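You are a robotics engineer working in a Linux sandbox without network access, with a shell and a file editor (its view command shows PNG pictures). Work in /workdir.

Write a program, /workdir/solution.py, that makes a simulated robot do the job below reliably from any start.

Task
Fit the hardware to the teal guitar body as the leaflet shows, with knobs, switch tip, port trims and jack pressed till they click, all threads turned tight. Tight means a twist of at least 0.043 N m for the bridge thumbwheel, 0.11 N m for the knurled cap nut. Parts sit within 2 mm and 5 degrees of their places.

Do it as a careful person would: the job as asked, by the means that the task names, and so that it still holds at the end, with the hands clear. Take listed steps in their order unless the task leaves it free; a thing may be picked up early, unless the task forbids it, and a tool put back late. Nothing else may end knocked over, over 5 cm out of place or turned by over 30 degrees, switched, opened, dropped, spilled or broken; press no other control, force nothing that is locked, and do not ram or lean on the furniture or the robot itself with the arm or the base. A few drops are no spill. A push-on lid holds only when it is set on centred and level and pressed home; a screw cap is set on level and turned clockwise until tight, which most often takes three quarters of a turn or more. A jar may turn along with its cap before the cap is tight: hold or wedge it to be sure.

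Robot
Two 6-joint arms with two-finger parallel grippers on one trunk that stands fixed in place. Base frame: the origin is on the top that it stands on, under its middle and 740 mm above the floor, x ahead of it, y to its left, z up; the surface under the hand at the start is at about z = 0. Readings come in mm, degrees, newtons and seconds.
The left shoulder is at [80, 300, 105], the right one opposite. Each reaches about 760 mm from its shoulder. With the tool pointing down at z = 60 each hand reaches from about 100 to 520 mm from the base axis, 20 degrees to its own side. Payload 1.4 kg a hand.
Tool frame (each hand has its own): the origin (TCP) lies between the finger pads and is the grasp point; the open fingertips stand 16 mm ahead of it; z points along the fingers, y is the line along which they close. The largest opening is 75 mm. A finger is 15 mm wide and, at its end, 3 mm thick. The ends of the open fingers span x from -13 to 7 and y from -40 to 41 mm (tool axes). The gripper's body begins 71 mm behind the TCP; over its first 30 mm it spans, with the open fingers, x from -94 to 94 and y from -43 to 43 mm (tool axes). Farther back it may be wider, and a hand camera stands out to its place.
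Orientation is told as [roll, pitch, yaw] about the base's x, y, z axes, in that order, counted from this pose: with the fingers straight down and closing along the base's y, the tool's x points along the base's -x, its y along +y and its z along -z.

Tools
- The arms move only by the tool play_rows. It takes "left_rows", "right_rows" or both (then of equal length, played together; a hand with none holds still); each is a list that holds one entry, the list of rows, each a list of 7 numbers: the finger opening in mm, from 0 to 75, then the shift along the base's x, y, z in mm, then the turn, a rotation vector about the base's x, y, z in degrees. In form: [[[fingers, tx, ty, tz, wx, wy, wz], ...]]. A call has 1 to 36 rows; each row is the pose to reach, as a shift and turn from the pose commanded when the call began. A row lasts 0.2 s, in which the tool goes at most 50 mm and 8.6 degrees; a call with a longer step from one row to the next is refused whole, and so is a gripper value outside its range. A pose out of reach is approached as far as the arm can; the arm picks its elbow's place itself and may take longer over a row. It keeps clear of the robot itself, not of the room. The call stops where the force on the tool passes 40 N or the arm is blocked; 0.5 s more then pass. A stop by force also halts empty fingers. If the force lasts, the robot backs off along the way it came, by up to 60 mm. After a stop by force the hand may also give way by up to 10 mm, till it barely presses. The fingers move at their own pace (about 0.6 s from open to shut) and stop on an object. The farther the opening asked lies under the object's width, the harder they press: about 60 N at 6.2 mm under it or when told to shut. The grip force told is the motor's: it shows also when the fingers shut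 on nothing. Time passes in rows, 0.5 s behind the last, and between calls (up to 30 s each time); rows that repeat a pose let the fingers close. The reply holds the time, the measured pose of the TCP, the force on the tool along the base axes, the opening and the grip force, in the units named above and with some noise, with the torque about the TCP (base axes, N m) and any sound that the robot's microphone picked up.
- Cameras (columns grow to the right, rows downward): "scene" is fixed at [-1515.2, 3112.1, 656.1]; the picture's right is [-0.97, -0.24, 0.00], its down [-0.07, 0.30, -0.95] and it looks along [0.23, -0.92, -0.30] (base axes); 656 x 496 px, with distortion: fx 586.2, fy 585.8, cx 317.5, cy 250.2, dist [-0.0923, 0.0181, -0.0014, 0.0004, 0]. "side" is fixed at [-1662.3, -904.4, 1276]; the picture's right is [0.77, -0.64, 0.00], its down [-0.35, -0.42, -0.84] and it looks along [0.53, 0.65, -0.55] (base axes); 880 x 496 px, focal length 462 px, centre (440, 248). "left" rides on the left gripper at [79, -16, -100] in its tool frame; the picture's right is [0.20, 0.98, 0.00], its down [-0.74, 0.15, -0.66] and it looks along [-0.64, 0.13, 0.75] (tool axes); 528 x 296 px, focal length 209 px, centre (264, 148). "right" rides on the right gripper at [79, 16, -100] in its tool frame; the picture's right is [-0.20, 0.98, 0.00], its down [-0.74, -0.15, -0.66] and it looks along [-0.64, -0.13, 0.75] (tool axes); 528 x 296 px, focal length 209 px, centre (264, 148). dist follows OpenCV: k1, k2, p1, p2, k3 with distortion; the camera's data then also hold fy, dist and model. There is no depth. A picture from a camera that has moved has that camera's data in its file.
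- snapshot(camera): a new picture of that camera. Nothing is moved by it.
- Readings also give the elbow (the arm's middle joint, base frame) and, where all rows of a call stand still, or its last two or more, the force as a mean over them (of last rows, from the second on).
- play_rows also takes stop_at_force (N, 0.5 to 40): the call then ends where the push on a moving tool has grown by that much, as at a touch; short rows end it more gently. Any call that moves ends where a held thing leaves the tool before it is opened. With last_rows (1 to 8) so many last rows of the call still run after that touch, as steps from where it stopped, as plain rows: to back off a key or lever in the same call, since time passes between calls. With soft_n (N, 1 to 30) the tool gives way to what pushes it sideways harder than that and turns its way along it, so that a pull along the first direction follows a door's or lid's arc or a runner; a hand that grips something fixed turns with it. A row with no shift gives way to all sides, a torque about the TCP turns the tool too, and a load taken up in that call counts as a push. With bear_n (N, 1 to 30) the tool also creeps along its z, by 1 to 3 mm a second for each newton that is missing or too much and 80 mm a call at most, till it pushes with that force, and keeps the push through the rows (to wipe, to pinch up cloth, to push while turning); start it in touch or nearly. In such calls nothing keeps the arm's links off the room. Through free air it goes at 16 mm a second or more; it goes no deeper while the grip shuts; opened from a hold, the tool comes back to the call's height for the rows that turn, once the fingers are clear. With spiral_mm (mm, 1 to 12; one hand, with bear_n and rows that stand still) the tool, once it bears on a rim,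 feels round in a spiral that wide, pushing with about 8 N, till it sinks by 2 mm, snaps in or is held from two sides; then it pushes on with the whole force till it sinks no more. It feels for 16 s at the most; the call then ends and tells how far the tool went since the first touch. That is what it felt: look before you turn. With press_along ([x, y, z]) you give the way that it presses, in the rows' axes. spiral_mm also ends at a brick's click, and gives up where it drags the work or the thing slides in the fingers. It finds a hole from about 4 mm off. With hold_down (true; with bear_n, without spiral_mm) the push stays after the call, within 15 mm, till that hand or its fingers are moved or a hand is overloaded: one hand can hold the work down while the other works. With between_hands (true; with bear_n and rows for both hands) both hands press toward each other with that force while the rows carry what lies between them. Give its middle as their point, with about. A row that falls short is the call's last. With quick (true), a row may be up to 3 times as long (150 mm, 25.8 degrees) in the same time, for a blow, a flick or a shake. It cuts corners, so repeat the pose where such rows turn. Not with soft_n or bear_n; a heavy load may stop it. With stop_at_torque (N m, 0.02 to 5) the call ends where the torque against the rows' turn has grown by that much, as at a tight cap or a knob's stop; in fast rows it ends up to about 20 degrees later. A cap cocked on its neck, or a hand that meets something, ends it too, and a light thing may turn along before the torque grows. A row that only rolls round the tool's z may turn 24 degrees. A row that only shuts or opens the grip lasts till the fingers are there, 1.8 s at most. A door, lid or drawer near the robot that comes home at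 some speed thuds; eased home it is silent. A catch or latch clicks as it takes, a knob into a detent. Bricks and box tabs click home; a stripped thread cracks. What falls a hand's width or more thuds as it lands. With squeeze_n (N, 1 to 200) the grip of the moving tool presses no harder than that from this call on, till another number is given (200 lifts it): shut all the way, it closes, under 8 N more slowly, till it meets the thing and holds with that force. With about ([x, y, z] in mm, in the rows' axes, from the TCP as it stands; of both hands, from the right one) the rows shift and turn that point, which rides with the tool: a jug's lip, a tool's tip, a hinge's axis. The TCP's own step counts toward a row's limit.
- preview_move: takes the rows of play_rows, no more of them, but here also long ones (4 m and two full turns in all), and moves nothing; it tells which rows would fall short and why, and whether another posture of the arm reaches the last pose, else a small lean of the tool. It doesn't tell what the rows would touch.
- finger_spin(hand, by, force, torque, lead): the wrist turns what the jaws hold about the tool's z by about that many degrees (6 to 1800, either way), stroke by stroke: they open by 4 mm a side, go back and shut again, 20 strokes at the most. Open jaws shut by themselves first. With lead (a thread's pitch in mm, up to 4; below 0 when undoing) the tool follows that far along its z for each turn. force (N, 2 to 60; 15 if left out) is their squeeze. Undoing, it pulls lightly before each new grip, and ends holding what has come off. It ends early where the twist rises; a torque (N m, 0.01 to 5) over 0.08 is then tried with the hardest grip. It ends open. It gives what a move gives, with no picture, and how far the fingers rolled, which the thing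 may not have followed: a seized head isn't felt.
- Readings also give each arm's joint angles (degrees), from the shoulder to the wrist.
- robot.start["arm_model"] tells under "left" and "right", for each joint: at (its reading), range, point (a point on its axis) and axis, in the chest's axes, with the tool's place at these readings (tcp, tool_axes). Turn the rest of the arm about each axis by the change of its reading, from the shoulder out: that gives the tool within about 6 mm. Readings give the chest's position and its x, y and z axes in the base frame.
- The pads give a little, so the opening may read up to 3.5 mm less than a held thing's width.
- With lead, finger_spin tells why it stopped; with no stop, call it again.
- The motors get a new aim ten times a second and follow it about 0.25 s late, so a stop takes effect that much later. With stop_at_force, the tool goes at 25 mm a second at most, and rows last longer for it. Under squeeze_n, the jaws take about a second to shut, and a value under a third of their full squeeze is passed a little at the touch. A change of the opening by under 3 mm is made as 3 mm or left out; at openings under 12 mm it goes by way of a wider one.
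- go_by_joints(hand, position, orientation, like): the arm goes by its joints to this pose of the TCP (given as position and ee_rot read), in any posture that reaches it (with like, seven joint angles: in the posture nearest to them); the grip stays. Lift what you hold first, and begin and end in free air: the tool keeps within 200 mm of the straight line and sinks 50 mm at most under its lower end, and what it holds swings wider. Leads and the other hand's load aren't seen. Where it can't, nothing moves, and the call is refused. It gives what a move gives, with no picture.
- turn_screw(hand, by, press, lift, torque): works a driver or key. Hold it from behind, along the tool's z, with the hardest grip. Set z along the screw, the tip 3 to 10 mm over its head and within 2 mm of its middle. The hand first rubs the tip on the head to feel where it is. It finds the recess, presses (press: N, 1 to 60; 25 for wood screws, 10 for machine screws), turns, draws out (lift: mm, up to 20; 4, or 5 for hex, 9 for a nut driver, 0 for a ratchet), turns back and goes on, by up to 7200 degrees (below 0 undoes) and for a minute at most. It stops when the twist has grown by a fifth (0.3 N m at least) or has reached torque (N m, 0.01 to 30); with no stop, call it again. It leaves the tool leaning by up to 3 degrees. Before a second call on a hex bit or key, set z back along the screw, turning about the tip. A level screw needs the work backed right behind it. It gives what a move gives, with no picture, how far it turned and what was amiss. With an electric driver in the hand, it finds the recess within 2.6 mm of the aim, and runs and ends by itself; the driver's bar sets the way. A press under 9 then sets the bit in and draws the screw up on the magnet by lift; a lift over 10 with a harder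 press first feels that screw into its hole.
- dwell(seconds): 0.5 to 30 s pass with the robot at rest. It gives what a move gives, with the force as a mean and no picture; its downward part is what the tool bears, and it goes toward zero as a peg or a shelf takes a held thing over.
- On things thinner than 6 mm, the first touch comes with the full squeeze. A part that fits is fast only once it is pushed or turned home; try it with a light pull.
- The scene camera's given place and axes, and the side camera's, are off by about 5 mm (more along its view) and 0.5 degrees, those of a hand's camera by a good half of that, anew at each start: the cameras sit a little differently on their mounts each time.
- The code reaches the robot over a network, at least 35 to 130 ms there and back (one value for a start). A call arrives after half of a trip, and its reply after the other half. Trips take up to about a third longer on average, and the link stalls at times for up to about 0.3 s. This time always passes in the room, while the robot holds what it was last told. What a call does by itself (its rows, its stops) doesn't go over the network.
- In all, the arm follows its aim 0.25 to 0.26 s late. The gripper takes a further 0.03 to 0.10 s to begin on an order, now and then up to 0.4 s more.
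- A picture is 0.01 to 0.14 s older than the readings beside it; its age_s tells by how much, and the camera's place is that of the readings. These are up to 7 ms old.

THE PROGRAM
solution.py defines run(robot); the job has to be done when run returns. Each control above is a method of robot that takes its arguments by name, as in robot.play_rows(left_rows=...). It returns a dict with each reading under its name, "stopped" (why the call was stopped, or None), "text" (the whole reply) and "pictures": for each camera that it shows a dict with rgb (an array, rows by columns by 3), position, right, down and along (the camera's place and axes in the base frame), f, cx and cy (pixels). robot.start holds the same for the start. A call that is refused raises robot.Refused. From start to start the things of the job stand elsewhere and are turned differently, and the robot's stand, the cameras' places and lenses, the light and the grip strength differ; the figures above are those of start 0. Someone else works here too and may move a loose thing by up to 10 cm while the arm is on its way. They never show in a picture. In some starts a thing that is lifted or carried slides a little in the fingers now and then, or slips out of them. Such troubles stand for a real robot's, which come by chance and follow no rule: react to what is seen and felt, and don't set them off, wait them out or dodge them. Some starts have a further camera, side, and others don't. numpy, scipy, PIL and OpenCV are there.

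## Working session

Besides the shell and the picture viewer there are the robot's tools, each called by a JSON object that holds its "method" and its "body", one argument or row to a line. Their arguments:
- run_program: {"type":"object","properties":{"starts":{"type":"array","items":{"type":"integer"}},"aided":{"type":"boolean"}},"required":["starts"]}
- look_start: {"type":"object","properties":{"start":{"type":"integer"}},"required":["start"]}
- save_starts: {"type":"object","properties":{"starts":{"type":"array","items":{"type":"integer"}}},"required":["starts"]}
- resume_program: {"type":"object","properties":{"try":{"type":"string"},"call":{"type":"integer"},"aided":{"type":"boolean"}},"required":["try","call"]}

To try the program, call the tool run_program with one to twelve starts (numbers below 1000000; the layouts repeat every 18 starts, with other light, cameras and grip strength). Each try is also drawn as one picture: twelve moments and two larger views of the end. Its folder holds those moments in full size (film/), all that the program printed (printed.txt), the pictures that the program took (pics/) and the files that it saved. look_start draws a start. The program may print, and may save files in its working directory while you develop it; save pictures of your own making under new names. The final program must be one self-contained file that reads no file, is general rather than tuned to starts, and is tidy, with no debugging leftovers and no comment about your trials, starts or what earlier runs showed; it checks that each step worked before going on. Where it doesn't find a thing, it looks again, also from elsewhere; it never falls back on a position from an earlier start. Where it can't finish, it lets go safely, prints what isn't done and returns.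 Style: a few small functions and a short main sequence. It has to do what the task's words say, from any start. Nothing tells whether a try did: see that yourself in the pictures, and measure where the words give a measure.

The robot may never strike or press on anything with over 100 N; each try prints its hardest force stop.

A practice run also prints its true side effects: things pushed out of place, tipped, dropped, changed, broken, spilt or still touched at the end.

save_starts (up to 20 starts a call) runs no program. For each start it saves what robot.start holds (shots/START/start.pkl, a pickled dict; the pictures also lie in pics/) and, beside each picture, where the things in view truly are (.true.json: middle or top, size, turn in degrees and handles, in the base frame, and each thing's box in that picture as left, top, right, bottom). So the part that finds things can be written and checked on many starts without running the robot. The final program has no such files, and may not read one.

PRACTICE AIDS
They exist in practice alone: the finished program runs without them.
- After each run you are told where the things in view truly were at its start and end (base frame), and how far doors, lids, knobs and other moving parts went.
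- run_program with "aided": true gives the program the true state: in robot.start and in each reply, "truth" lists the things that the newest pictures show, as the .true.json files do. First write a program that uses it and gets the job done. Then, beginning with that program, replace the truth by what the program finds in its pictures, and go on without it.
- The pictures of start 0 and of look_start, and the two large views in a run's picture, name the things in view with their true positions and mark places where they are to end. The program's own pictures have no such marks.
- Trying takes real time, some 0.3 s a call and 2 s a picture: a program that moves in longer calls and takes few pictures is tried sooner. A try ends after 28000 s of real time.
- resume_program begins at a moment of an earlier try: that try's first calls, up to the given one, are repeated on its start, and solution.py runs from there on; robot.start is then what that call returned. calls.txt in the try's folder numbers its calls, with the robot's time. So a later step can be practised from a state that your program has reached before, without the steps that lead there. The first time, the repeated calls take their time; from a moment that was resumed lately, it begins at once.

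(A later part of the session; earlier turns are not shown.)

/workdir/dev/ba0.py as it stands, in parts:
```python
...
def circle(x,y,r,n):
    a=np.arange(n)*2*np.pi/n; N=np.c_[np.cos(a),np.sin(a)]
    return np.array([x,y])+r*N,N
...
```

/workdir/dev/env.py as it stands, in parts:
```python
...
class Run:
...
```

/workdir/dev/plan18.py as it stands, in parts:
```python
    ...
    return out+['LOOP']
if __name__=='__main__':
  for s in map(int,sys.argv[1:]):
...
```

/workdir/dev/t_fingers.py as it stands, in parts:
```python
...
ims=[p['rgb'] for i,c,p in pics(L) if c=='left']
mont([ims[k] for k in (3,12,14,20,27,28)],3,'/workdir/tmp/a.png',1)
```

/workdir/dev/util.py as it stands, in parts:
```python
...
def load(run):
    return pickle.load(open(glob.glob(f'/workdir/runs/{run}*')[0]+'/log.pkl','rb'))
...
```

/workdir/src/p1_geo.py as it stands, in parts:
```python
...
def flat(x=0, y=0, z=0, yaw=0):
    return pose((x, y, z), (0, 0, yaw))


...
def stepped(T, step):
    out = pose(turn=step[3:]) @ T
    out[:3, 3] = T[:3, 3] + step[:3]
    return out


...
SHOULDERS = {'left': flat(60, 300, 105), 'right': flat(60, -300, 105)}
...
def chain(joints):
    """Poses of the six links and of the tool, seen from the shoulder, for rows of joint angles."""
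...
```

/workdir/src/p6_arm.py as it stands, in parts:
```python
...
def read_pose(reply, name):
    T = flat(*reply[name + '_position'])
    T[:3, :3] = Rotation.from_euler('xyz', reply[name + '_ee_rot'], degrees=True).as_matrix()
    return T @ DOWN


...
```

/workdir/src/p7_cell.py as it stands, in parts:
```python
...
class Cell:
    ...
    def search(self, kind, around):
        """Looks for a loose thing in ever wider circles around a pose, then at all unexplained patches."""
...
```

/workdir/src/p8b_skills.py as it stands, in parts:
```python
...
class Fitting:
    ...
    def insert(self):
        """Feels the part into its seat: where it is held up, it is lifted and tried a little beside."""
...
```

{"method": "run_program", "body": {
  "starts": [18,19,23,24,25,28,29,30,31,32,33,34],
  "aided": true
}}

```text
start 18: the program ran to its end; ended at 2271 s after 1449 calls; force stops 0; side effects: none; picture: runs/018_start18/film.png
truly, at the start (base frame, mm): open black pickup middle [153.0, -444.0, 12.0], turned 109.0 degrees; covered silver pickup middle [405.0, -410.0, 12.0], turned 73.0 degrees; pickup ring middle [280.0, -615.0, 4.0], turned 174.0 degrees; pickup ring middle [548.0, -402.0, 4.0], turned -38.0 degrees; silver tailpiece middle [409.0, 131.0, 6.0], turned -75.0 degrees; control panel middle [301.0, 213.0, 18.0], turned 19.0 degrees; black knob middle [402.0, 300.0, 9.0], turned -96.0 degrees; knurled cap nut middle [326.0, -493.0, 27.0], turned -88.0 degrees; knurled cap nut middle [366.0, -492.0, 27.0], turned -88.0 degrees; amber switch tip middle [406.0, -491.0, 29.0], turned -88.0 degrees; large port trim middle [432.0, 372.0, 8.0], turned 90.0 degrees; peg board middle [346.0, -493.0, 13.0], turned -88.0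 degrees; teal guitar body middle [358.0, -99.0, 29.0], turned -90.0 degrees; hardware leaflet middle [644.0, -100.0, 133.0], turned -90.0 degrees; lid middle [615.0, -650.0, 88.0], turned -90.0 degrees; biscuit tin middle [615.0, -650.0, 43.0], turned -90.0 degrees
truly, at the end (base frame, mm): open black pickup middle [351.0, -88.0, 40.0], turned -90.0 degrees; covered silver pickup middle [352.0, -172.0, 40.0], turned 91.0 degrees; pickup ring middle [351.0, -88.0, 42.0], turned -89.0 degrees; pickup ring middle [351.0, -172.0, 42.0], turned -90.0 degrees; gold bridge middle [351.0, -44.0, 52.0], turned -90.0 degrees; silver tailpiece middle [351.0, 12.0, 47.0], turned -90.0 degrees; control panel middle [256.0, -40.0, 39.0], turned -90.0 degrees; black knob middle [256.0, 23.0, 51.0], turned -54.0 degrees; black knob middle [256.0, -8.0, 51.0], turned -125.0 degrees; black knob middle [256.0, -39.0, 51.0], turned 89.0 degrees; bridge thumbwheel middle [389.0, -43.0, 43.0], turned 46.0 degrees; knurled cap nut middle [393.0, 12.0, 56.0], turned 17.0 degrees; bridge thumbwheel middle [315.0, -43.0, 43.0], turned -59.0 degrees; knurled cap nut middle [309.0, 12.0, 56.0], turned 139.0 degrees; jack socket middle [215.0, -26.0, 31.0], turned -138.0 degrees; small port trim middle [467.0, -23.0, 34.0], turned 108.0 degrees
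tailpiece: the left arm was stopped: stopped in row 5 (left hand): the held thing left the tool; the commanded pose is now the measured one
knob: the left arm fell short
knob: the left arm fell short
knob: something is in the way of the knob
knob: the left arm fell short
knob: the left arm fell short
knob: the left arm fell short
knob: the right arm fell short
knob: the left arm fell short
knob: the right arm fell short
knob: the left arm fell short
knob: the right arm fell short
knob: the left arm fell short
FAILED the knob could not be fitted
jack: the jack is gone

start 19: the program ran to its end; ended at 2345 s after 1561 calls; force stops 0; side effects: none; picture: runs/018_start19/film.png
truly, at the start (base frame, mm): open black pickup middle [245.0, -358.0, 12.0], turned 2.0 degrees; covered silver pickup middle [395.0, -387.0, 12.0], turned 159.0 degrees; pickup ring middle [96.0, -457.0, 4.0], turned 33.0 degrees; pickup ring middle [448.0, -609.0, 4.0], turned -15.0 degrees; gold bridge middle [142.0, 134.0, 6.0], turned -58.0 degrees; silver tailpiece middle [427.0, 125.0, 6.0], turned -77.0 degrees; control panel middle [511.0, 212.0, 18.0], turned 9.0 degrees; black knob middle [439.0, 414.0, 9.0], turned -47.0 degrees; black knob middle [552.0, 320.0, 9.0], turned 91.0 degrees; bridge thumbwheel middle [265.0, -505.0, 23.0], turned -90.0 degrees; knurled cap nut middle [345.0, -505.0, 27.0], turned -90.0 degrees; bridge thumbwheel middle [305.0, -505.0, 23.0], turned -90.0 degrees; knurled cap nut middle [385.0, -505.0, 27.0], turned -90.0 degrees; amber switch tip middle [425.0, -505.0, 29.0], turned -90.0 degrees; small port trim middle [485.0, 300.0, 8.0], turned 49.0 degrees; large port trim middle [314.0, 173.0, 8.0], turned -172.0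 degrees
truly, at the end (base frame, mm): open black pickup middle [352.0, -87.0, 40.0], turned -90.0 degrees; covered silver pickup middle [351.0, -171.0, 40.0], turned -90.0 degrees; pickup ring middle [351.0, -171.0, 42.0], turned 90.0 degrees; pickup ring middle [351.0, -86.0, 42.0], turned -90.0 degrees; gold bridge middle [352.0, -42.0, 52.0], turned -90.0 degrees; silver tailpiece middle [352.0, 13.0, 47.0], turned -91.0 degrees; control panel middle [257.0, -39.0, 39.0], turned -91.0 degrees; black knob middle [258.0, 24.0, 51.0], turned -7.0 degrees; black knob middle [257.0, -69.0, 51.0], turned -6.0 degrees; black knob middle [257.0, -38.0, 51.0], turned 171.0 degrees; black knob middle [258.0, -7.0, 51.0], turned -44.0 degrees; knurled cap nut middle [394.0, 13.0, 56.0], turned -73.0 degrees; bridge thumbwheel middle [315.0, -42.0, 43.0], turned -59.0 degrees; knurled cap nut middle [310.0, 13.0, 56.0], turned -76.0 degrees; amber switch tip middle [257.0, -103.0, 57.0], turned -137.0 degrees; jack socket middle [215.0, -24.0, 31.0], turned 149.0 degrees
bridge: the bridge was moved

start 23: the program ran to its end; ended at 2317 s after 1532 calls; force stops 1, the hardest at 41 N; side effects: none; picture: runs/018_start23/film.png
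truly, at the start (base frame, mm): open black pickup middle [646.0, -126.0, 12.0], turned 42.0 degrees; covered silver pickup middle [129.0, -44.0, 12.0], turned 44.0 degrees; pickup ring middle [435.0, -126.0, 4.0], turned -126.0 degrees; gold bridge middle [553.0, 472.0, 6.0], turned -92.0 degrees; silver tailpiece middle [547.0, 641.0, 6.0], turned 76.0 degrees; control panel middle [405.0, 458.0, 18.0], turned -5.0 degrees; black knob middle [482.0, 528.0, 9.0], turned -166.0 degrees; amber switch tip middle [367.0, -236.0, 29.0], turned -91.0 degrees; jack socket middle [448.0, -316.0, 10.0], turned -32.0 degrees; large port trim middle [161.0, 551.0, 8.0], turned 29.0 degrees; teal guitar body middle [358.0, 201.0, 29.0], turned -90.0 degrees; peg board middle [307.0, -234.0, 13.0], turned -91.0 degrees; lid middle [615.0, -350.0, 88.0], turned -90.0 degrees; biscuit tin middle [615.0, -350.0, 43.0], turned -90.0 degrees; hardware leaflet middle [639.0, 200.0, 133.0], turned -91.0 degrees
truly, at the end (base frame, mm): open black pickup middle [352.0, 212.0, 40.0], turned -90.0 degrees; covered silver pickup middle [352.0, 129.0, 40.0], turned -90.0 degrees; pickup ring middle [351.0, 213.0, 42.0], turned 90.0 degrees; pickup ring middle [353.0, 129.0, 42.0], turned -90.0 degrees; gold bridge middle [352.0, 257.0, 52.0], turned -90.0 degrees; silver tailpiece middle [352.0, 312.0, 47.0], turned 90.0 degrees; control panel middle [257.0, 260.0, 39.0], turned -90.0 degrees; black knob middle [257.0, 293.0, 51.0], turned -102.0 degrees; black knob middle [257.0, 262.0, 51.0], turned 173.0 degrees; black knob middle [257.0, 231.0, 51.0], turned -34.0 degrees; black knob middle [257.0, 324.0, 51.0], turned 4.0 degrees; bridge thumbwheel middle [315.0, 257.0, 43.0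], turned 16.0 degrees; knurled cap nut middle [394.0, 312.0, 56.0], turned 72.0 degrees; bridge thumbwheel middle [389.0, 257.0, 43.0], turned 48.0 degrees; knurled cap nut middle [310.0, 312.0, 56.0], turned -13.0 degrees; small port trim middle [468.0, 278.0, 34.0], turned 60.0 degrees
cap nut: the cap nut is gone
bridge: the bridge is gone
unconfirmed switch tip
jack: the right arm was stopped: stopped in row 2 (right hand): the force on the tool passed its limit at 41 N (the readings are from after the stop); the commanded pose is now the measured one
jack: the fingers did not close well on the jack

start 24: the program ran to its end; ended at 2681 s after 1814 calls; force stops 1, the hardest at 40 N; side effects: none; picture: runs/018_start24/film.png
truly, at the start (base frame, mm): open black pickup middle [442.0, 55.0, 12.0], turned -175.0 degrees; covered silver pickup middle [103.0, -54.0, 12.0], turned -79.0 degrees; pickup ring middle [60.0, 140.0, 4.0], turned -89.0 degrees; pickup ring middle [234.0, -210.0, 4.0], turned 50.0 degrees; gold bridge middle [374.0, 675.0, 6.0], turned 3.0 degrees; silver tailpiece middle [445.0, 562.0, 6.0], turned -52.0 degrees; control panel middle [558.0, 806.0, 18.0], turned -11.0 degrees; black knob middle [303.0, 531.0, 9.0], turned -42.0 degrees; black knob middle [339.0, 595.0, 9.0], turned 16.0 degrees; amber switch tip middle [451.0, -42.0, 29.0], turned -93.0 degrees; jack socket middle [561.0, -6.0, 10.0], turned 159.0 degrees; large port trim middle [244.0, 749.0, 8.0], turned 170.0 degrees; small port trim middle [484.0, 640.0, 8.0], turned 129.0 degrees; teal guitar body middle [358.0, 301.0, 29.0], turned -90.0 degrees; lid middle [615.0, -250.0, 88.0], turned -90.0 degrees; hardware leaflet middle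 [644.0, 300.0, 133.0], turned -90.0 degrees
truly, at the end (base frame, mm): open black pickup middle [355.0, 299.0, 40.0], turned -92.0 degrees; covered silver pickup middle [353.0, 215.0, 40.0], turned -92.0 degrees; pickup ring middle [354.0, 299.0, 42.0], turned 89.0 degrees; pickup ring middle [352.0, 215.0, 42.0], turned 88.0 degrees; gold bridge middle [357.0, 344.0, 52.0], turned -92.0 degrees; silver tailpiece middle [359.0, 399.0, 47.0], turned -92.0 degrees; control panel middle [261.0, 350.0, 39.0], turned -92.0 degrees; black knob middle [261.0, 351.0, 51.0], turned 13.0 degrees; black knob middle [262.0, 382.0, 51.0], turned 70.0 degrees; black knob middle [260.0, 320.0, 51.0], turned 20.0 degrees; bridge thumbwheel middle [393.0, 343.0, 43.0], turned 150.0 degrees; knurled cap nut middle [400.0, 398.0, 56.0], turned -42.0 degrees; bridge thumbwheel middle [319.0, 345.0, 43.0], turned -140.0 degrees; knurled cap nut middle [316.0, 400.0, 56.0], turned 158.0 degrees; amber switch tip middle [259.0, 286.0, 57.0], turned -62.0 degrees; jack socket middle [220.0, 366.0, 31.0], turned 101.0 degrees
silver pickup: the silver pickup is gone
cap nut: the fingers did not close well on the cap nut
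cap nut: the cap nut was moved
bridge: the bridge was moved
switch tip: the switch tip was moved
knob: the knob did not go in
jack: the jack is gone
jack: the jack is gone
small port trim: the small port trim is gone
FAILED no small port trim was found

start 25: the program ran to its end; ended at 2811 s after 1868 calls; force stops 0; side effects: none; picture: runs/018_start25/film.png
truly, at the start (base frame, mm): open black pickup middle [446.0, 18.0, 12.0], turned 89.0 degrees; covered silver pickup middle [601.0, -97.0, 12.0], turned -70.0 degrees; pickup ring middle [300.0, -225.0, 4.0], turned 8.0 degrees; silver tailpiece middle [532.0, 643.0, 6.0], turned 29.0 degrees; control panel middle [383.0, 575.0, 18.0], turned 40.0 degrees; black knob middle [527.0, 548.0, 9.0], turned -169.0 degrees; knurled cap nut middle [392.0, -91.0, 27.0], turned -85.0 degrees; amber switch tip middle [432.0, -88.0, 29.0], turned -85.0 degrees; small port trim middle [535.0, 781.0, 8.0], turned -84.0 degrees; teal guitar body middle [358.0, 301.0, 29.0], turned -90.0 degrees; lid middle [615.0, -250.0, 88.0], turned -90.0 degrees; hardware leaflet middle [644.0, 300.0, 133.0], turned -90.0 degrees; peg board middle [372.0, -93.0, 13.0], turned -85.0 degrees; biscuit tin middle [615.0, -250.0, 43.0], turned -90.0 degrees
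truly, at the end (base frame, mm): open black pickup middle [352.0, 313.0, 40.0], turned 90.0 degrees; covered silver pickup middle [351.0, 229.0, 40.0], turned -90.0 degrees; pickup ring middle [351.0, 313.0, 42.0], turned 90.0 degrees; pickup ring middle [351.0, 229.0, 42.0], turned -90.0 degrees; gold bridge middle [351.0, 358.0, 52.0], turned -91.0 degrees; silver tailpiece middle [352.0, 412.0, 47.0], turned -90.0 degrees; control panel middle [257.0, 361.0, 39.0], turned -90.0 degrees; black knob middle [257.0, 393.0, 51.0], turned -48.0 degrees; black knob middle [257.0, 424.0, 51.0], turned 7.0 degrees; black knob middle [257.0, 362.0, 51.0], turned 16.0 degrees; black knob middle [257.0, 331.0, 51.0], turned -61.0 degrees; bridge thumbwheel middle [389.0, 358.0, 43.0], turned 150.0 degrees; knurled cap nut middle [394.0, 413.0, 56.0], turned 179.0 degrees; bridge thumbwheel middle [315.0, 358.0, 43.0], turned -107.0 degrees; knurled cap nut middle [310.0, 413.0, 56.0], turned -45.0 degrees; amber switch tip middle [257.0, 297.0, 57.0], turned -165.0 degrees
control panel: the control panel did not go in
jack: the jack is gone
jack: the jack is gone
jack: the jack is gone
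jack: the jack is gone
jack: the jack is gone
jack: the jack is gone
jack: the jack is gone
jack: the jack is gone
jack: the jack is gone
jack: the jack is gone
jack: the jack is gone
jack: the jack is gone
FAILED the jack could not be fitted

start 28: the program ran to its end; ended at 2191 s after 1449 calls; force stops 0; side effects: none; picture: runs/018_start28/film.png
truly, at the start (base frame, mm): open black pickup middle [418.0, -553.0, 12.0], turned 82.0 degrees; covered silver pickup middle [321.0, -558.0, 12.0], turned -9.0 degrees; pickup ring middle [75.0, -517.0, 4.0], turned 15.0 degrees; pickup ring middle [581.0, -598.0, 4.0], turned -8.0 degrees; gold bridge middle [458.0, 1.0, 6.0], turned 173.0 degrees; control panel middle [180.0, -6.0, 18.0], turned 169.0 degrees; black knob middle [442.0, 213.0, 9.0], turned -22.0 degrees; black knob middle [449.0, -84.0, 9.0], turned 117.0 degrees; black knob middle [495.0, 72.0, 9.0], turned -10.0 degrees; jack socket middle [256.0, -656.0, 10.0], turned -157.0 degrees; small port trim middle [383.0, 75.0, 8.0], turned 150.0 degrees; large port trim middle [384.0, 140.0, 8.0], turned 180.0 degrees; small port trim middle [480.0, 129.0, 8.0], turned -114.0 degrees; teal guitar body middle [358.0, -299.0, 29.0], turned -90.0 degrees; hardware leaflet middle [638.0, -301.0, 133.0], turned -90.0 degrees
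truly, at the end (base frame, mm): open black pickup middle [352.0, -287.0, 40.0], turned 90.0 degrees; covered silver pickup middle [351.0, -371.0, 40.0], turned 90.0 degrees; pickup ring middle [351.0, -287.0, 42.0], turned 90.0 degrees; pickup ring middle [351.0, -371.0, 42.0], turned 90.0 degrees; gold bridge middle [351.0, -243.0, 52.0], turned 90.0 degrees; silver tailpiece middle [352.0, -188.0, 47.0], turned 89.0 degrees; control panel middle [256.0, -240.0, 39.0], turned -90.0 degrees; black knob middle [256.0, -238.0, 51.0], turned 35.0 degrees; black knob middle [256.0, -207.0, 51.0], turned -84.0 degrees; black knob middle [256.0, -176.0, 51.0], turned 29.0 degrees; black knob middle [256.0, -269.0, 51.0], turned -30.0 degrees; bridge thumbwheel middle [389.0, -243.0, 43.0], turned -4.0 degrees; knurled cap nut middle [394.0, -188.0, 56.0], turned -31.0 degrees; bridge thumbwheel middle [315.0, -243.0, 43.0], turned -166.0 degrees; knurled cap nut middle [310.0, -188.0, 56.0], turned -30.0 degrees; amber switch tip middle [256.0, -303.0, 57.0], turned -165.0 degrees
silver pickup: the right arm was stopped: stopped in row 5 (right hand): the held thing left the tool; the commanded pose is now the measured one
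pickup ring: the right arm was stopped: stopped in row 5 (right hand): the held thing left the tool; the commanded pose is now the measured one
jack: the right arm was stopped: stopped in row 8 (right hand): the held thing left the tool; the commanded pose is now the measured one
large port trim: the large port trim was moved
large port trim: the large port trim was moved
large port trim: the large port trim was moved
large port trim: the large port trim is gone
large port trim: the large port trim is gone

start 29: the program ran to its end; ended at 2153 s after 1354 calls; force stops 0; side effects: none; picture: runs/018_start29/film.png
truly, at the start (base frame, mm): open black pickup middle [142.0, -584.0, 12.0], turned 3.0 degrees; covered silver pickup middle [407.0, -580.0, 12.0], turned -81.0 degrees; pickup ring middle [415.0, -817.0, 4.0], turned -41.0 degrees; pickup ring middle [339.0, -648.0, 4.0], turned 90.0 degrees; gold bridge middle [239.0, 34.0, 6.0], turned 150.0 degrees; silver tailpiece middle [350.0, 47.0, 6.0], turned 91.0 degrees; control panel middle [375.0, 168.0, 18.0], turned -82.0 degrees; black knob middle [533.0, 143.0, 9.0], turned -151.0 degrees; black knob middle [454.0, -1.0, 9.0], turned -108.0 degrees; black knob middle [114.0, -104.0, 9.0], turned -54.0 degrees; black knob middle [516.0, -61.0, 9.0], turned -31.0 degrees; bridge thumbwheel middle [265.0, -705.0, 23.0], turned -90.0 degrees; knurled cap nut middle [345.0, -705.0, 27.0], turned -90.0 degrees; bridge thumbwheel middle [305.0, -705.0, 23.0], turned -90.0 degrees; knurled cap nut middle [385.0, -705.0, 27.0], turned -90.0 degrees; jack socket middle [334.0, -539.0, 10.0], turned -32.0 degrees
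truly, at the end (base frame, mm): open black pickup middle [351.0, -286.0, 40.0], turned 90.0 degrees; covered silver pickup middle [351.0, -371.0, 40.0], turned -90.0 degrees; pickup ring middle [420.0, -845.0, 4.0], turned -49.0 degrees; pickup ring middle [351.0, -287.0, 42.0], turned 90.0 degrees; gold bridge middle [352.0, -242.0, 52.0], turned 90.0 degrees; silver tailpiece middle [351.0, -187.0, 47.0], turned 90.0 degrees; control panel middle [256.0, -239.0, 39.0], turned -90.0 degrees; black knob middle [256.0, -268.0, 51.0], turned 20.0 degrees; black knob middle [256.0, -206.0, 51.0], turned -126.0 degrees; black knob middle [256.0, -175.0, 51.0], turned -83.0 degrees; black knob middle [256.0, -237.0, 51.0], turned -33.0 degrees; bridge thumbwheel middle [388.0, -242.0, 43.0], turned 135.0 degrees; knurled cap nut middle [393.0, -187.0, 56.0], turned 108.0 degrees; bridge thumbwheel middle [314.0, -242.0, 43.0], turned -166.0 degrees; knurled cap nut middle [309.0, -187.0, 56.0], turned -179.0 degrees; amber switch tip middle [256.0, -302.0, 56.0], turned -165.0 degrees
pickup ring: the fingers did not close well on the pickup ring
FAILED the pickup ring is out of reach
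bridge: the bridge was moved
small port trim: the small port trim is not where it was
small port trim: the small port trim is gone

start 30: the program ran to its end; ended at 2326 s after 1639 calls; force stops 0; side effects: none; picture: runs/018_start30/film.png
truly, at the start (base frame, mm): open black pickup middle [58.0, -494.0, 12.0], turned -22.0 degrees; covered silver pickup middle [280.0, -833.0, 12.0], turned -5.0 degrees; pickup ring middle [290.0, -537.0, 4.0], turned -98.0 degrees; pickup ring middle [143.0, -698.0, 4.0], turned 5.0 degrees; control panel middle [463.0, 233.0, 18.0], turned 171.0 degrees; black knob middle [443.0, 89.0, 9.0], turned 116.0 degrees; amber switch tip middle [444.0, -700.0, 29.0], turned -88.0 degrees; jack socket middle [417.0, -517.0, 10.0], turned -5.0 degrees; large port trim middle [464.0, -30.0, 8.0], turned 118.0 degrees; small port trim middle [390.0, -81.0, 8.0], turned -14.0 degrees; teal guitar body middle [358.0, -299.0, 29.0], turned -90.0 degrees; hardware leaflet middle [637.0, -278.0, 133.0], turned -90.0 degrees; peg board middle [384.0, -702.0, 13.0], turned -88.0 degrees
truly, at the end (base frame, mm): open black pickup middle [352.0, -288.0, 40.0], turned 90.0 degrees; covered silver pickup middle [352.0, -372.0, 40.0], turned 90.0 degrees; pickup ring middle [351.0, -288.0, 42.0], turned -90.0 degrees; pickup ring middle [352.0, -372.0, 42.0], turned 90.0 degrees; gold bridge middle [352.0, -242.0, 52.0], turned 90.0 degrees; silver tailpiece middle [352.0, -188.0, 47.0], turned -90.0 degrees; control panel middle [257.0, -240.0, 39.0], turned -90.0 degrees; black knob middle [257.0, -207.0, 51.0], turned 168.0 degrees; black knob middle [257.0, -269.0, 51.0], turned -95.0 degrees; black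 knob middle [257.0, -176.0, 51.0], turned -167.0 degrees; black knob middle [257.0, -238.0, 51.0], turned 100.0 degrees; knurled cap nut middle [394.0, -188.0, 56.0], turned -177.0 degrees; bridge thumbwheel middle [315.0, -243.0, 43.0], turned -165.0 degrees; knurled cap nut middle [310.0, -188.0, 56.0], turned -179.0 degrees; amber switch tip middle [257.0, -303.0, 56.0], turned -166.0 degrees; jack socket middle [215.0, -225.0, 31.0], turned 124.0 degrees
pickup ring: the pickup ring is not where it was
pickup ring: the pickup ring is gone
bridge: the bridge is gone
bridge: the bridge was moved
knob: the knob did not go in

start 31: the program ran to its end; ended at 2497 s after 1816 calls; force stops 0; side effects: none; picture: runs/018_start31/film.png
truly, at the start (base frame, mm): open black pickup middle [475.0, -547.0, 12.0], turned 179.0 degrees; covered silver pickup middle [399.0, -631.0, 12.0], turned -110.0 degrees; pickup ring middle [61.0, -502.0, 4.0], turned -58.0 degrees; pickup ring middle [652.0, -567.0, 4.0], turned 62.0 degrees; gold bridge middle [148.0, 90.0, 6.0], turned -20.0 degrees; silver tailpiece middle [352.0, 230.0, 6.0], turned -140.0 degrees; control panel middle [361.0, -46.0, 18.0], turned 2.0 degrees; black knob middle [494.0, -55.0, 9.0], turned 79.0 degrees; jack socket middle [381.0, -542.0, 10.0], turned -51.0 degrees; small port trim middle [355.0, 87.0, 8.0], turned 140.0 degrees; large port trim middle [539.0, 124.0, 8.0], turned 50.0 degrees; small port trim middle [442.0, 221.0, 8.0], turned 89.0 degrees; teal guitar body middle [358.0, -299.0, 29.0], turned -90.0 degrees; hardware leaflet middle [638.0, -264.0, 133.0], turned -90.0 degrees
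truly, at the end (base frame, mm): open black pickup middle [351.0, -288.0, 40.0], turned -90.0 degrees; covered silver pickup middle [351.0, -372.0, 40.0], turned -89.0 degrees; pickup ring middle [350.0, -288.0, 42.0], turned 90.0 degrees; pickup ring middle [351.0, -372.0, 42.0], turned 91.0 degrees; gold bridge middle [351.0, -243.0, 52.0], turned -90.0 degrees; silver tailpiece middle [351.0, -188.0, 45.0], turned -90.0 degrees; control panel middle [256.0, -240.0, 39.0], turned -90.0 degrees; black knob middle [256.0, -207.0, 51.0], turned -9.0 degrees; black knob middle [256.0, -238.0, 51.0], turned 4.0 degrees; black knob middle [256.0, -269.0, 51.0], turned 63.0 degrees; black knob middle [256.0, -176.0, 51.0], turned -81.0 degrees; bridge thumbwheel middle [388.0, -243.0, 43.0], turned -119.0 degrees; knurled cap nut middle [309.0, -188.0, 59.0], turned 114.0 degrees; bridge thumbwheel middle [314.0, -243.0, 43.0], turned 2.0 degrees; knurled cap nut middle [393.0, -187.0, 57.0], turned -137.0 degrees; amber switch tip middle [257.0, -303.0, 57.0], turned -134.0 degrees
tailpiece: the left arm was stopped: stopped in row 4 (left hand): the held thing left the tool; the commanded pose is now the measured one
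tailpiece: the left arm was stopped: stopped in row 1 (left hand): the held thing left the tool; the commanded pose is now the measured one
unconfirmed cap nut
bridge: the bridge was moved
bridge: the bridge was moved
jack: the right arm was stopped: stopped in row 5 (right hand): the held thing left the tool; the commanded pose is now the measured one
jack: the jack did not go in

start 32: the program ran to its end; ended at 2793 s after 1993 calls; force stops 0; side effects: none; picture: runs/018_start32/film.png
truly, at the start (base frame, mm): covered silver pickup middle [392.0, -398.0, 12.0], turned -113.0 degrees; pickup ring middle [285.0, -183.0, 4.0], turned -165.0 degrees; pickup ring middle [407.0, -162.0, 4.0], turned -97.0 degrees; gold bridge middle [557.0, 416.0, 6.0], turned 135.0 degrees; silver tailpiece middle [346.0, 320.0, 6.0], turned 91.0 degrees; control panel middle [374.0, 405.0, 18.0], turned 4.0 degrees; black knob middle [464.0, 454.0, 9.0], turned 78.0 degrees; black knob middle [399.0, 547.0, 9.0], turned -157.0 degrees; black knob middle [526.0, 351.0, 9.0], turned -48.0 degrees; knurled cap nut middle [345.0, -305.0, 27.0], turned -90.0 degrees; knurled cap nut middle [385.0, -305.0, 27.0], turned -90.0 degrees; amber switch tip middle [425.0, -305.0, 29.0], turned -90.0 degrees; jack socket middle [562.0, -207.0, 10.0], turned 9.0 degrees; small port trim middle [383.0, 631.0, 8.0], turned 143.0 degrees; large port trim middle [293.0, 497.0, 8.0], turned -102.0 degrees; small port trim middle [394.0, 495.0, 8.0], turned -168.0 degrees
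truly, at the end (base frame, mm): open black pickup middle [351.0, 113.0, 40.0], turned 91.0 degrees; covered silver pickup middle [351.0, 28.0, 40.0], turned -90.0 degrees; pickup ring middle [351.0, 113.0, 42.0], turned -89.0 degrees; pickup ring middle [351.0, 29.0, 42.0], turned -90.0 degrees; gold bridge middle [351.0, 158.0, 52.0], turned 90.0 degrees; silver tailpiece middle [351.0, 212.0, 47.0], turned 90.0 degrees; control panel middle [255.0, 161.0, 39.0], turned -90.0 degrees; black knob middle [255.0, 193.0, 51.0], turned 108.0 degrees; black knob middle [255.0, 131.0, 51.0], turned 163.0 degrees; black knob middle [255.0, 162.0, 51.0], turned -26.0 degrees; knurled cap nut middle [393.0, 213.0, 56.0], turned 12.0 degrees; bridge thumbwheel middle [314.0, 158.0, 43.0], turned 48.0 degrees; knurled cap nut middle [309.0, 213.0, 56.0], turned -30.0 degrees; amber switch tip middle [256.0, 97.0, 57.0], turned 149.0 degrees; jack socket middle [214.0, 175.0, 31.0], turned 161.0 degrees; small port trim middle [444.0, 95.0, 34.0], turned 53.0 degrees
black pickup: the left arm fell short
black pickup: the left arm fell short
silver pickup: something is in the way of the silver pickup
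bridge: the bridge was moved
knob: the knob did not go in
small port trim: the small port trim did not go in

start 33: the program ran to its end; ended at 2163 s after 1479 calls; force stops 0; side effects: none; picture: runs/018_start33/film.png
truly, at the start (base frame, mm): open black pickup middle [134.0, -23.0, 12.0], turned 101.0 degrees; pickup ring middle [374.0, -68.0, 4.0], turned -13.0 degrees; pickup ring middle [471.0, -88.0, 4.0], turned -93.0 degrees; gold bridge middle [363.0, 547.0, 6.0], turned -37.0 degrees; silver tailpiece middle [449.0, 442.0, 6.0], turned 97.0 degrees; control panel middle [201.0, 616.0, 18.0], turned -109.0 degrees; black knob middle [282.0, 597.0, 9.0], turned 102.0 degrees; black knob middle [438.0, 675.0, 9.0], turned -132.0 degrees; black knob middle [291.0, 503.0, 9.0], turned 167.0 degrees; knurled cap nut middle [359.0, -199.0, 27.0], turned -91.0 degrees; amber switch tip middle [399.0, -200.0, 29.0], turned -91.0 degrees; jack socket middle [399.0, -293.0, 10.0], turned -65.0 degrees; small port trim middle [445.0, 541.0, 8.0], turned -171.0 degrees; large port trim middle [491.0, 677.0, 8.0], turned -91.0 degrees; small port trim middle [295.0, 453.0, 8.0], turned 86.0 degrees; peg board middle [339.0, -198.0, 13.0], turned -91.0 degrees
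truly, at the end (base frame, mm): open black pickup middle [351.0, 213.0, 40.0], turned 90.0 degrees; covered silver pickup middle [351.0, 129.0, 40.0], turned 90.0 degrees; pickup ring middle [350.0, 213.0, 42.0], turned 90.0 degrees; pickup ring middle [352.0, 129.0, 42.0], turned -90.0 degrees; gold bridge middle [352.0, 257.0, 52.0], turned -90.0 degrees; silver tailpiece middle [351.0, 313.0, 47.0], turned 90.0 degrees; control panel middle [256.0, 260.0, 39.0], turned -90.0 degrees; black knob middle [255.0, 323.0, 51.0], turned 98.0 degrees; black knob middle [256.0, 261.0, 51.0], turned 165.0 degrees; black knob middle [256.0, 230.0, 51.0], turned -141.0 degrees; black knob middle [255.0, 292.0, 51.0], turned 120.0 degrees; bridge thumbwheel middle [388.0, 257.0, 43.0], turned 104.0 degrees; knurled cap nut middle [309.0, 312.0, 56.0], turned -43.0 degrees; bridge thumbwheel middle [314.0, 257.0, 43.0], turned -178.0 degrees; knurled cap nut middle [393.0, 312.0, 56.0], turned -131.0 degrees; jack socket middle [214.0, 275.0, 31.0], turned 85.0 degrees

start 34: the program ran to its end; ended at 2368 s after 1781 calls; force stops 0; side effects: none; picture: runs/018_start34/film.png
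truly, at the start (base frame, mm): open black pickup middle [205.0, -553.0, 12.0], turned 83.0 degrees; covered silver pickup middle [119.0, -522.0, 12.0], turned 1.0 degrees; pickup ring middle [399.0, -557.0, 4.0], turned -148.0 degrees; pickup ring middle [554.0, -614.0, 4.0], turned -73.0 degrees; gold bridge middle [344.0, -82.0, 6.0], turned -88.0 degrees; silver tailpiece middle [513.0, 31.0, 6.0], turned 126.0 degrees; control panel middle [323.0, -14.0, 18.0], turned 3.0 degrees; black knob middle [78.0, -44.0, 9.0], turned -6.0 degrees; black knob middle [616.0, 157.0, 9.0], turned -64.0 degrees; black knob middle [141.0, -88.0, 9.0], turned -162.0 degrees; black knob middle [81.0, -128.0, 9.0], turned -39.0 degrees; bridge thumbwheel middle [221.0, -706.0, 23.0], turned -89.0 degrees; knurled cap nut middle [301.0, -705.0, 27.0], turned -89.0 degrees; bridge thumbwheel middle [261.0, -705.0, 23.0], turned -89.0 degrees; knurled cap nut middle [341.0, -704.0, 27.0], turned -89.0 degrees; amber switch tip middle [381.0, -703.0, 29.0], turned -89.0 degrees
truly, at the end (base frame, mm): open black pickup middle [351.0, -289.0, 40.0], turned 90.0 degrees; covered silver pickup middle [351.0, -372.0, 40.0], turned 90.0 degrees; pickup ring middle [350.0, -289.0, 42.0], turned -91.0 degrees; pickup ring middle [350.0, -372.0, 42.0], turned -90.0 degrees; gold bridge middle [351.0, -243.0, 52.0], turned -91.0 degrees; silver tailpiece middle [351.0, -189.0, 47.0], turned 90.0 degrees; control panel middle [256.0, -241.0, 39.0], turned -89.0 degrees; black knob middle [256.0, -208.0, 51.0], turned 13.0 degrees; black knob middle [256.0, -270.0, 51.0], turned -115.0 degrees; black knob middle [255.0, -177.0, 51.0], turned -174.0 degrees; black knob middle [256.0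, -239.0, 51.0], turned 24.0 degrees; bridge thumbwheel middle [387.0, -257.0, 42.0], turned 169.0 degrees; knurled cap nut middle [393.0, -188.0, 56.0], turned -35.0 degrees; bridge thumbwheel middle [314.0, -244.0, 43.0], turned 74.0 degrees; knurled cap nut middle [309.0, -189.0, 56.0], turned 173.0 degrees; amber switch tip middle [257.0, -304.0, 56.0], turned -179.0 degrees
cap nut: the cap nut is gone
thumbwheel: the fingers did not close well on the thumbwheel
thumbwheel: the fingers did not close well on the thumbwheel
thumbwheel: the fingers did not close well on the thumbwheel
unconfirmed thumbwheel
control panel: the control panel is not where it was
knob: the knob is gone
```

```bash
cd /workdir
grep -nE "PLAN knob|fell short|out of reach|in the way" runs/018_start18/log.txt | cut -c1-230 | head -50; grep -E "PLAN black|fell short|out of reach|in the way" runs/018_start32/log.txt | cut -c1-230 | head
```

```text
1060:883 PLAN knob left 2.44 True 0.00 0.00 [408.7 297.9] 32
1123:930 PLAN knob left 7.70 True 7.00 7.00 [233.7 297.5] 32
1184:974 PLAN knob left 53.4 True 21.0 21.0 [561.7 182.4] 32
1244:1022 PLAN knob left 97.4 True 10.0 9.99 [54.3 173.3] 32
1247:1025 TEXT play_rows left hand out of reach, approached as far as the arm can: row 2 (row 2: the arm would meet the robot's body; short by 12.0 mm and 1.0 degrees)
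1248:1025 PRINT knob: the left arm fell short
1249:1025 PLAN knob left 70.8 True 14.0 14.0 [54.4 173.3] 32
1252:1028 TEXT play_rows left hand out of reach, approached as far as the arm can: row 1 (row 1: the arm would meet the robot's body; short by 8.0 mm and 0.0 degrees)
1253:1028 PRINT knob: the left arm fell short
1254:1028 PLAN knob left 105.5 True 14.0 14.0 [54.5 173.1] 32
1257:1030 PRINT knob: something is in the way of the knob
1258:1031 PLAN knob left 107.8 True 7.00 7.00 [54.6 173.2] 32
1261:1034 TEXT play_rows left hand out of reach, approached as far as the arm can: row 1 (row 1: the arm would meet the robot's body; short by 6.0 mm and 0.0 degrees)
1262:1034 PRINT knob: the left arm fell short
1263:1034 PLAN knob left 140.7 False 28.0 28.0 [54.5 173.0] 32
1266:1037 TEXT play_rows left hand out of reach, approached as far as the arm can: row 2 (row 2: the arm would meet the robot's body; short by 11.0 mm and 0.0 degrees)
1267:1037 PRINT knob: the left arm fell short
1268:1037 PLAN knob left 142.1 True 7.00 7.00 [54.4 172.8] 32
1271:1040 TEXT play_rows left hand out of reach, approached as far as the arm can: row 1 (row 1: the arm would meet the robot's body; short by 7.0 mm and 0.0 degrees)
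1272:1040 PRINT knob: the left arm fell short
1273:1040 PLAN knob right 171.3 False 39.0 39.0 [54.5 173.0] 32
1277:1046 TEXT play_rows right hand out of reach, approached as far as the arm can: row 3 (row 3: the arm would meet the robot's body; short by 10.0 mm and 0.0 degrees)
1278:1046 PRINT knob: the right arm fell short
1279:1046 PLAN knob left 180.7 False 28.0 28.0 [54.6 173.2] 32
1282:1052 TEXT play_rows left hand out of reach, approached as far as the arm can: row 2 (row 2: the arm would meet the robot's body; short by 9.0 mm and 0.0 degrees)
1283:1052 PRINT knob: the left arm fell short
1284:1052 PLAN knob right 215.8 False 39.0 39.0 [54.5 173.2] 32
1288:1058 TEXT play_rows right hand out of reach, approached as far as the arm can: row 3 (row 3: the arm would meet the robot's body; short by 9.0 mm and 0.0 degrees)
1289:1058 PRINT knob: the right arm fell short
1290:1058 PLAN knob left 233.1 False 20.0 20.0 [54.7 173.4] 32
1293:1064 TEXT play_rows left hand out of reach, approached as far as the arm can: row 2 (row 2: the arm would meet the robot's body; short by 11.0 mm and 0.0 degrees)
1294:1064 PRINT knob: the left arm fell short
1295:1064 PLAN knob right 253.5 False 43.0 43.0 [54.6 173.4] 32
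1299:1070 TEXT play_rows right hand out of reach, approached as far as the arm can: row 3 (row 3: the arm would meet the robot's body; short by 8.0 mm and 0.0 degrees)
1300:1070 PRINT knob: the right arm fell short
1301:1070 PLAN knob left 254.6 False 28.0 28.0 [54.5 173.4] 32
1304:1076 TEXT play_rows left hand out of reach, approached as far as the arm can: row 2 (row 2: the arm would meet the robot's body; short by 10.0 mm and 0.0 degrees)
1305:1076 PRINT knob: the left arm fell short
81 PLAN black pickup left 63.1 True 7.00 7.00 [114.1 -159.1] 51
89 TEXT play_rows left hand out of reach, approached as far as the arm can: row 1 (row 1: the arm would meet the robot's body; short by 4.0 mm and 0.0 degrees)
89 PRINT black pickup: the left arm fell short
89 PLAN black pickup left 98.0 True 21.0 21.0 [114.3 -159.4] 51
95 TEXT play_rows left hand out of reach, approached as far as the arm can: row 2 (row 2: the arm would meet the robot's body; short by 4.0 mm and 0.0 degrees)
95 PRINT black pickup: the left arm fell short
96 PLAN black pickup right 101.2 False 10.0 10.0 [114.5 -159.6] 51
115 PLAN black pickup left 1.54 True 0.00 0.00 [166.4 -36.7] 51
199 PRINT silver pickup: something is in the way of the silver pickup
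```

```bash
cd /workdir; python3 - <<'EOF'
import sys; sys.path.insert(0,'/workdir/dev')
from env import *
import re
for run in ('016_start0','016_start6','018_start18','018_start32'):
    R=Run(run); print(run)
    for i,(n,k,r) in enumerate(R.log):
        if 'meet the robot' in r.get('text',''):
            h='left' if 'left_rows' in k else 'right'
            j=i-1
            while h+'_position' not in R.log[j][2]: j-=1
            T0=read_pose(R.log[j][2],h); rows=k[h+'_rows'][0]; m=re.search(r'row (\d+): the arm.*short by ([\d.]+)',r['text'])
            want=stepped(T0,np.array(rows[int(m[1])-1][1:])); T=read_pose(r,h)
            print(i,h[0],'gap',rows[0][0],'from',T0[:3,3].round(),'want',want[:3,3].round(),'got',T[:3,3].round(),'short',m[2],'x',T[:3,0],'z',T[:3,2])
EOF
grep -E "PLAN knob|gripped|PRINT" runs/016_start0/log.txt | tail -18
```

```text
016_start0
1300 l gap 32.0 from [ 54. 184.  82.] want [ 54. 184.  73.] got [ 53. 184.  77.] short 5.0 x [-0.52  0.82  0.22] z [-0.13  0.18 -0.98]
1302 l gap 32.0 from [ 53. 184.  77.] want [ 54. 184.  66.] got [ 54. 184.  77.] short 10.0 x [-0.53  0.82  0.22] z [-0.13  0.18 -0.97]
1303 l gap 32.0 from [ 54. 184.  77.] want [ 54. 183.  66.] got [ 54. 184.  77.] short 11.0 x [-0.53  0.82  0.22] z [-0.13  0.18 -0.97]
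1304 l gap 32.0 from [ 54. 184.  77.] want [ 54. 183.  66.] got [ 54. 184.  77.] short 11.0 x [-0.53  0.82  0.22] z [-0.13  0.18 -0.97]
1305 l gap 32.0 from [ 54. 184.  77.] want [ 54. 183.  66.] got [ 54. 184.  77.] short 11.0 x [-0.53  0.82  0.22] z [-0.13  0.18 -0.97]
1306 l gap 32.0 from [ 54. 184.  77.] want [ 54. 183.  66.] got [ 54. 184.  77.] short 11.0 x [-0.53  0.82  0.22] z [-0.13  0.18 -0.97]
1307 l gap 32.0 from [ 54. 184.  77.] want [ 54. 184.  72.] got [ 54. 184.  77.] short 5.0 x [-0.53  0.82  0.22] z [-0.13  0.18 -0.97]
1308 l gap 32.0 from [ 54. 184.  77.] want [ 54. 183.  67.] got [ 54. 184.  77.] short 9.0 x [-0.53  0.82  0.22] z [-0.13  0.18 -0.97]
1309 l gap 32.0 from [ 54. 184.  77.] want [ 54. 183.  67.] got [ 54. 184.  77.] short 10.0 x [-0.53  0.82  0.22] z [-0.13  0.18 -0.97]
016_start6
752 r gap 0.0 from [ 42. 175.  84.] want [ 41. 175.  65.] got [ 41. 175.  75.] short 9.0 x [ 0.62 -0.48 -0.62] z [-0.39  0.49 -0.78]
765 l gap 35.0 from [ 49. 150.  48.] want [ 48. 150.  35.] got [ 49. 146.  44.] short 7.0 x [-0.5   0.57 -0.65] z [ 0.44 -0.48 -0.76]
766 l gap 35.0 from [ 49. 146.  44.] want [ 48. 148.  35.] got [ 49. 146.  44.] short 9.0 x [-0.5   0.57 -0.65] z [ 0.44 -0.48 -0.76]
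767 l gap 35.0 from [ 49. 146.  44.] want [ 48. 148.  35.] got [ 49. 146.  44.] short 9.0 x [-0.5   0.57 -0.65] z [ 0.44 -0.48 -0.76]
777 l gap 35.0 from [ 51. 151.  48.] want [ 50. 151.  39.] got [ 50. 148.  45.] short 4.0 x [-0.48  0.59 -0.65] z [ 0.42 -0.5  -0.76]
778 l gap 35.0 from [ 50. 148.  45.] want [ 50. 149.  35.] got [ 50. 148.  45.] short 10.0 x [-0.48  0.59 -0.65] z [ 0.42 -0.5  -0.76]
779 l gap 35.0 from [ 50. 148.  45.] want [ 50. 149.  35.] got [ 50. 148.  45.] short 10.0 x [-0.48  0.59 -0.65] z [ 0.42 -0.5  -0.76]
788 l gap 35.0 from [ 52. 150.  49.] want [ 51. 150.  39.] got [ 51. 148.  45.] short 3.0 x [-0.47  0.58 -0.66] z [ 0.42 -0.51 -0.75]
789 l gap 35.0 from [ 51. 148.  45.] want [ 51. 149.  35.] got [ 51. 148.  45.] short 10.0 x [-0.47  0.58 -0.66] z [ 0.42 -0.51 -0.75]
790 l gap 35.0 from [ 51. 148.  45.] want [ 51. 149.  35.] got [ 51. 148.  45.] short 10.0 x [-0.47  0.58 -0.66] z [ 0.42 -0.51 -0.75]
802 l gap 35.0 from [ 51. 150.  48.] want [ 51. 150.  39.] got [ 51. 147.  44.] short 3.0 x [-0.48  0.58 -0.65] z [ 0.42 -0.5  -0.76]
803 l gap 35.0 from [ 51. 147.  44.] want [ 51. 149.  35.] got [ 51. 147.  44.] short 10.0 x [-0.48  0.58 -0.65] z [ 0.42 -0.5  -0.76]
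804 l gap 35.0 from [ 51. 147.  44.] want [ 51. 149.  35.] got [ 51. 147.  44.] short 9.0 x [-0.48  0.58 -0.65] z [ 0.42 -0.5  -0.76]
816 l gap 35.0 from [ 51. 149.  48.] want [ 51. 150.  39.] got [ 51. 148.  45.] short 4.0 x [-0.48  0.58 -0.66] z [ 0.42 -0.5  -0.75]
817 l gap 35.0 from [ 51. 148.  45.] want [ 51. 149.  35.] got [ 51. 148.  45.] short 10.0 x [-0.48  0.58 -0.66] z [ 0.42 -0.5  -0.75]
818 l gap 35.0 from [ 51. 148.  45.] want [ 51. 149.  35.] got [ 51. 148.  45.] short 10.0 x [-0.48  0.58 -0.66] z [ 0.42 -0.5  -0.75]
018_start18
1025 l gap 32.0 from [ 54. 182.  85.] want [ 54. 183.  65.] got [ 54. 184.  77.] short 12.0 x [-0.52  0.83  0.22] z [-0.13  0.18 -0.97]
1028 l gap 32.0 from [ 55. 185.  79.] want [ 55. 185.  69.] got [ 56. 184.  77.] short 8.0 x [-0.54  0.82 -0.19] z [ 0.1  -0.17 -0.98]
1034 l gap 32.0 from [ 56. 184.  81.] want [ 56. 184.  71.] got [ 56. 184.  77.] short 6.0 x [-0.53  0.84 -0.07] z [ 0.04 -0.07 -1.  ]
1037 l gap 32.0 from [ 56. 178.  86.] want [ 56. 178.  67.] got [ 56. 180.  78.] short 11.0 x [-0.46  0.72  0.52] z [-0.29  0.42 -0.86]
1040 l gap 32.0 from [ 55. 183.  79.] want [ 55. 183.  70.] got [ 55. 184.  78.] short 7.0 x [-0.53  0.84 -0.07] z [ 0.03 -0.07 -1.  ]
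1046 r gap 32.0 from [ 47. 165.  90.] want [ 45. 166.  60.] got [ 45. 165.  70.] short 10.0 x [ 0.35 -0.65 -0.68] z [-0.39  0.55 -0.73]
1052 l gap 32.0 from [ 58. 178.  86.] want [ 57. 178.  67.] got [ 56. 178.  77.] short 9.0 x [-0.44  0.73  0.52] z [-0.28  0.44 -0.85]
1058 r gap 32.0 from [ 47. 166.  88.] want [ 45. 167.  59.] got [ 44. 165.  70.] short 9.0 x [ 0.34 -0.65 -0.68] z [-0.39  0.55 -0.73]
1064 l gap 32.0 from [ 56. 181.  85.] want [ 55. 181.  66.] got [ 55. 181.  77.] short 11.0 x [-0.48  0.78  0.4 ] z [-0.22  0.33 -0.92]
1070 r gap 32.0 from [ 47. 163.  88.] want [ 46. 165.  60.] got [ 45. 164.  69.] short 8.0 x [ 0.32 -0.61 -0.73] z [-0.41  0.6  -0.69]
1076 l gap 32.0 from [ 58. 178.  86.] want [ 57. 178.  67.] got [ 56. 178.  77.] short 10.0 x [-0.44  0.73  0.52] z [-0.28  0.43 -0.86]
018_start32
89 l gap 51.0 from [ 117. -179.   59.] want [ 117. -179.   54.] got [ 117. -179.   59.] short 4.0 x [-0.57  0.8  -0.21] z [ 0.1  -0.18 -0.98]
95 l gap 51.0 from [ 116. -179.   62.] want [ 117. -179.   52.] got [ 116. -178.   56.] short 4.0 x [-0.53  0.73 -0.44] z [ 0.25 -0.36 -0.9 ]
1227 gripped 17.8 19 [0.30 1.10 0.30]
1228 PRINT knob: no free way was found
1239 PLAN knob left 0.00 True 0.00 0.01 [240.3 288.9]
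1247 gripped 17.8 19 [0.20 -0.20 -0.50]
1296 PLAN knob left 25.2 True 10.00 10.0 [55.0 173.1]
1296 PRINT knob: no free way was found
1297 PLAN knob left 25.2 True 10.00 10.0 [55.0 173.1]
1310 gripped 0.00 19 [0.30 0.80 -0.20]
1310 PRINT knob: the fingers did not close well on the knob
1311 PLAN knob left 39.4 True 14.0 14.0 [563.2 183.0]
1319 gripped 17.8 19 [-7.10 1.90 -1.20]
1460 PRINT FAILED no knob was found
1467 gripped 20.3 22 [0.40 0.20 0.80]
1490 gripped 20.3 22 [-0.10 -0.90 0.30]
1566 gripped 37.4 39 [-1.00 -1.00 -0.50]
1630 gripped 29.4 31 [1.20 1.00 -0.50]
1693 gripped 29.4 31 [2.50 -0.90 2.00]
1714 gripped 29.4 31 [-0.40 -1.80 -0.10]
```

```bash
cd /workdir; python3 - <<'EOF'
import pickle
o=pickle.load(open('runs/017_start10/prev.pkl','rb'))
import collections
for p,t in o[:14]: print(len(p),t[:420].replace('\n',' | '))
EOF
```

```text
23 left hand would fall short: row 10 (row 10: joint 4 at its end (1 is at the shoulder); short by 36.0 mm and 250.0 degrees; another posture of the arm reaches the last pose)
22 left hand would fall short: row 22 (row 22: the arm would meet the robot's body; short by 13.0 mm and 0.0 degrees; no clear posture reaches the last pose from here; it does with the tool turned by [-6.0, 14.0, 0.0] degrees about the base axes)
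28 left hand would fall short: row 27, 28 (row 27: the arm would meet the robot's body; short by 13.0 mm and 0.0 degrees; no clear posture reaches the last pose from here; it does with the tool turned by [-9.0, 11.0, -5.0] degrees about the base axes)
30 left hand would fall short: row 29, 30 (row 29: the arm would meet the robot's body; short by 8.0 mm and 0.0 degrees; no clear posture reaches the last pose from here; it does with the tool turned by [29.0, 8.0, 0.0] degrees about the base axes)
20 left hand would fall short: row 15, 16, 17, 18, 19, 20 (row 15: the arm would meet the robot's body; short by 8.0 mm and 0.0 degrees; no clear posture reaches the last pose from here)
26 left hand would fall short: row 26 (row 26: the arm would meet the robot's body; short by 4.0 mm and 0.0 degrees; no clear posture reaches the last pose from here; it does with the tool turned by [13.0, 2.0, -7.0] degrees about the base axes)
26 every row is in reach
27 left hand would fall short: row 24, 25, 26, 27 (row 24: the arm would meet the robot's body; short by 5.0 mm and 0.0 degrees; no clear posture reaches the last pose from here; it does with the tool turned by [-3.0, 15.0, 0.0] degrees about the base axes)
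35 every row is in reach
23 left hand would fall short: row 12, 13, 14, 15, 16, 17, 18, 19, 20, 21, 22, 23 (row 12: the arm would meet the robot's body; short by 41.0 mm and 8.0 degrees; no clear posture reaches the last pose from here; it does with the tool turned by [-14.0, -5.0, -3.0] degrees about the base axes)
24 left hand would fall short: row 18, 19, 20, 21, 22, 23, 24 (row 18: the arm would meet the robot's body; short by 5.0 mm and 0.0 degrees; no clear posture reaches the last pose from here; it does with the tool turned by [-15.0, 4.0, 0.0] degrees about the base axes)
21 every row is in reach
19 every row is in reach
24 every row is in reach
```

```bash
cd /workdir; cat > dev/t32.py <<'EOF'
import sys; sys.path.insert(0,'/workdir/dev')
from env import *
import re
D=[]
for s in (10,11,12,14,15,16):
    for p,t in pickle.load(open(f'/workdir/runs/017_start{s}/prev.pkl','rb')):
        T=SHOULDERS['left']@chain(p)[-1]
        m=re.search(r'\(row (\d+): the arm would meet the robot.s body; short by ([\d.]+) mm and ([\d.]+)',t)
        if 'every row' in t: D.append((s,0,T[-1],T[11:]))
        elif m and int(m[1])>13 and float(m[3])<1:
            k=int(m[1])-1; D.append((s,1,flat(z=float(m[2]))@T[k],T[11:k]))
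if __name__=='__main__':
    print(len(D),sum(d[1] for d in D))
    im=np.full((900,1500,3),255,np.uint8)
    def px(x,y,o): return int(o+(x+40)*2.4/1),int(880-(y+0)*1.8)
    for s,hit,T,_ in D:
        x,y,z=T[:3,3]
        if y<0: continue
        c=(int((y)*3),int(800-(x+30)*3.6))
        if hit: cv2.putText(im,'%d'%z,(c[0]-8,c[1]+4),0,0.42,(0,0,200),1,cv2.LINE_AA)
        else: cv2.circle(im,c,3,(0,160,0),-1)
    for y in range(0,500,50): cv2.putText(im,str(y),(y*3,890),0,0.5,(0,0,0)); cv2.line(im,(y*3,0),(y*3,870),(220,220,220))
    for x in range(0,200,50): cv2.putText(im,str(x),(0,int(800-(x+30)*3.6)),0,0.5,(0,0,0)); cv2.line(im,(0,int(800-(x+30)*3.6)),(1500,int(800-(x+30)*3.6)),(220,220,220))
    cv2.imwrite('/workdir/tmp/a.png',im)
EOF
python3 dev/t32.py
```

```text
535 211
```

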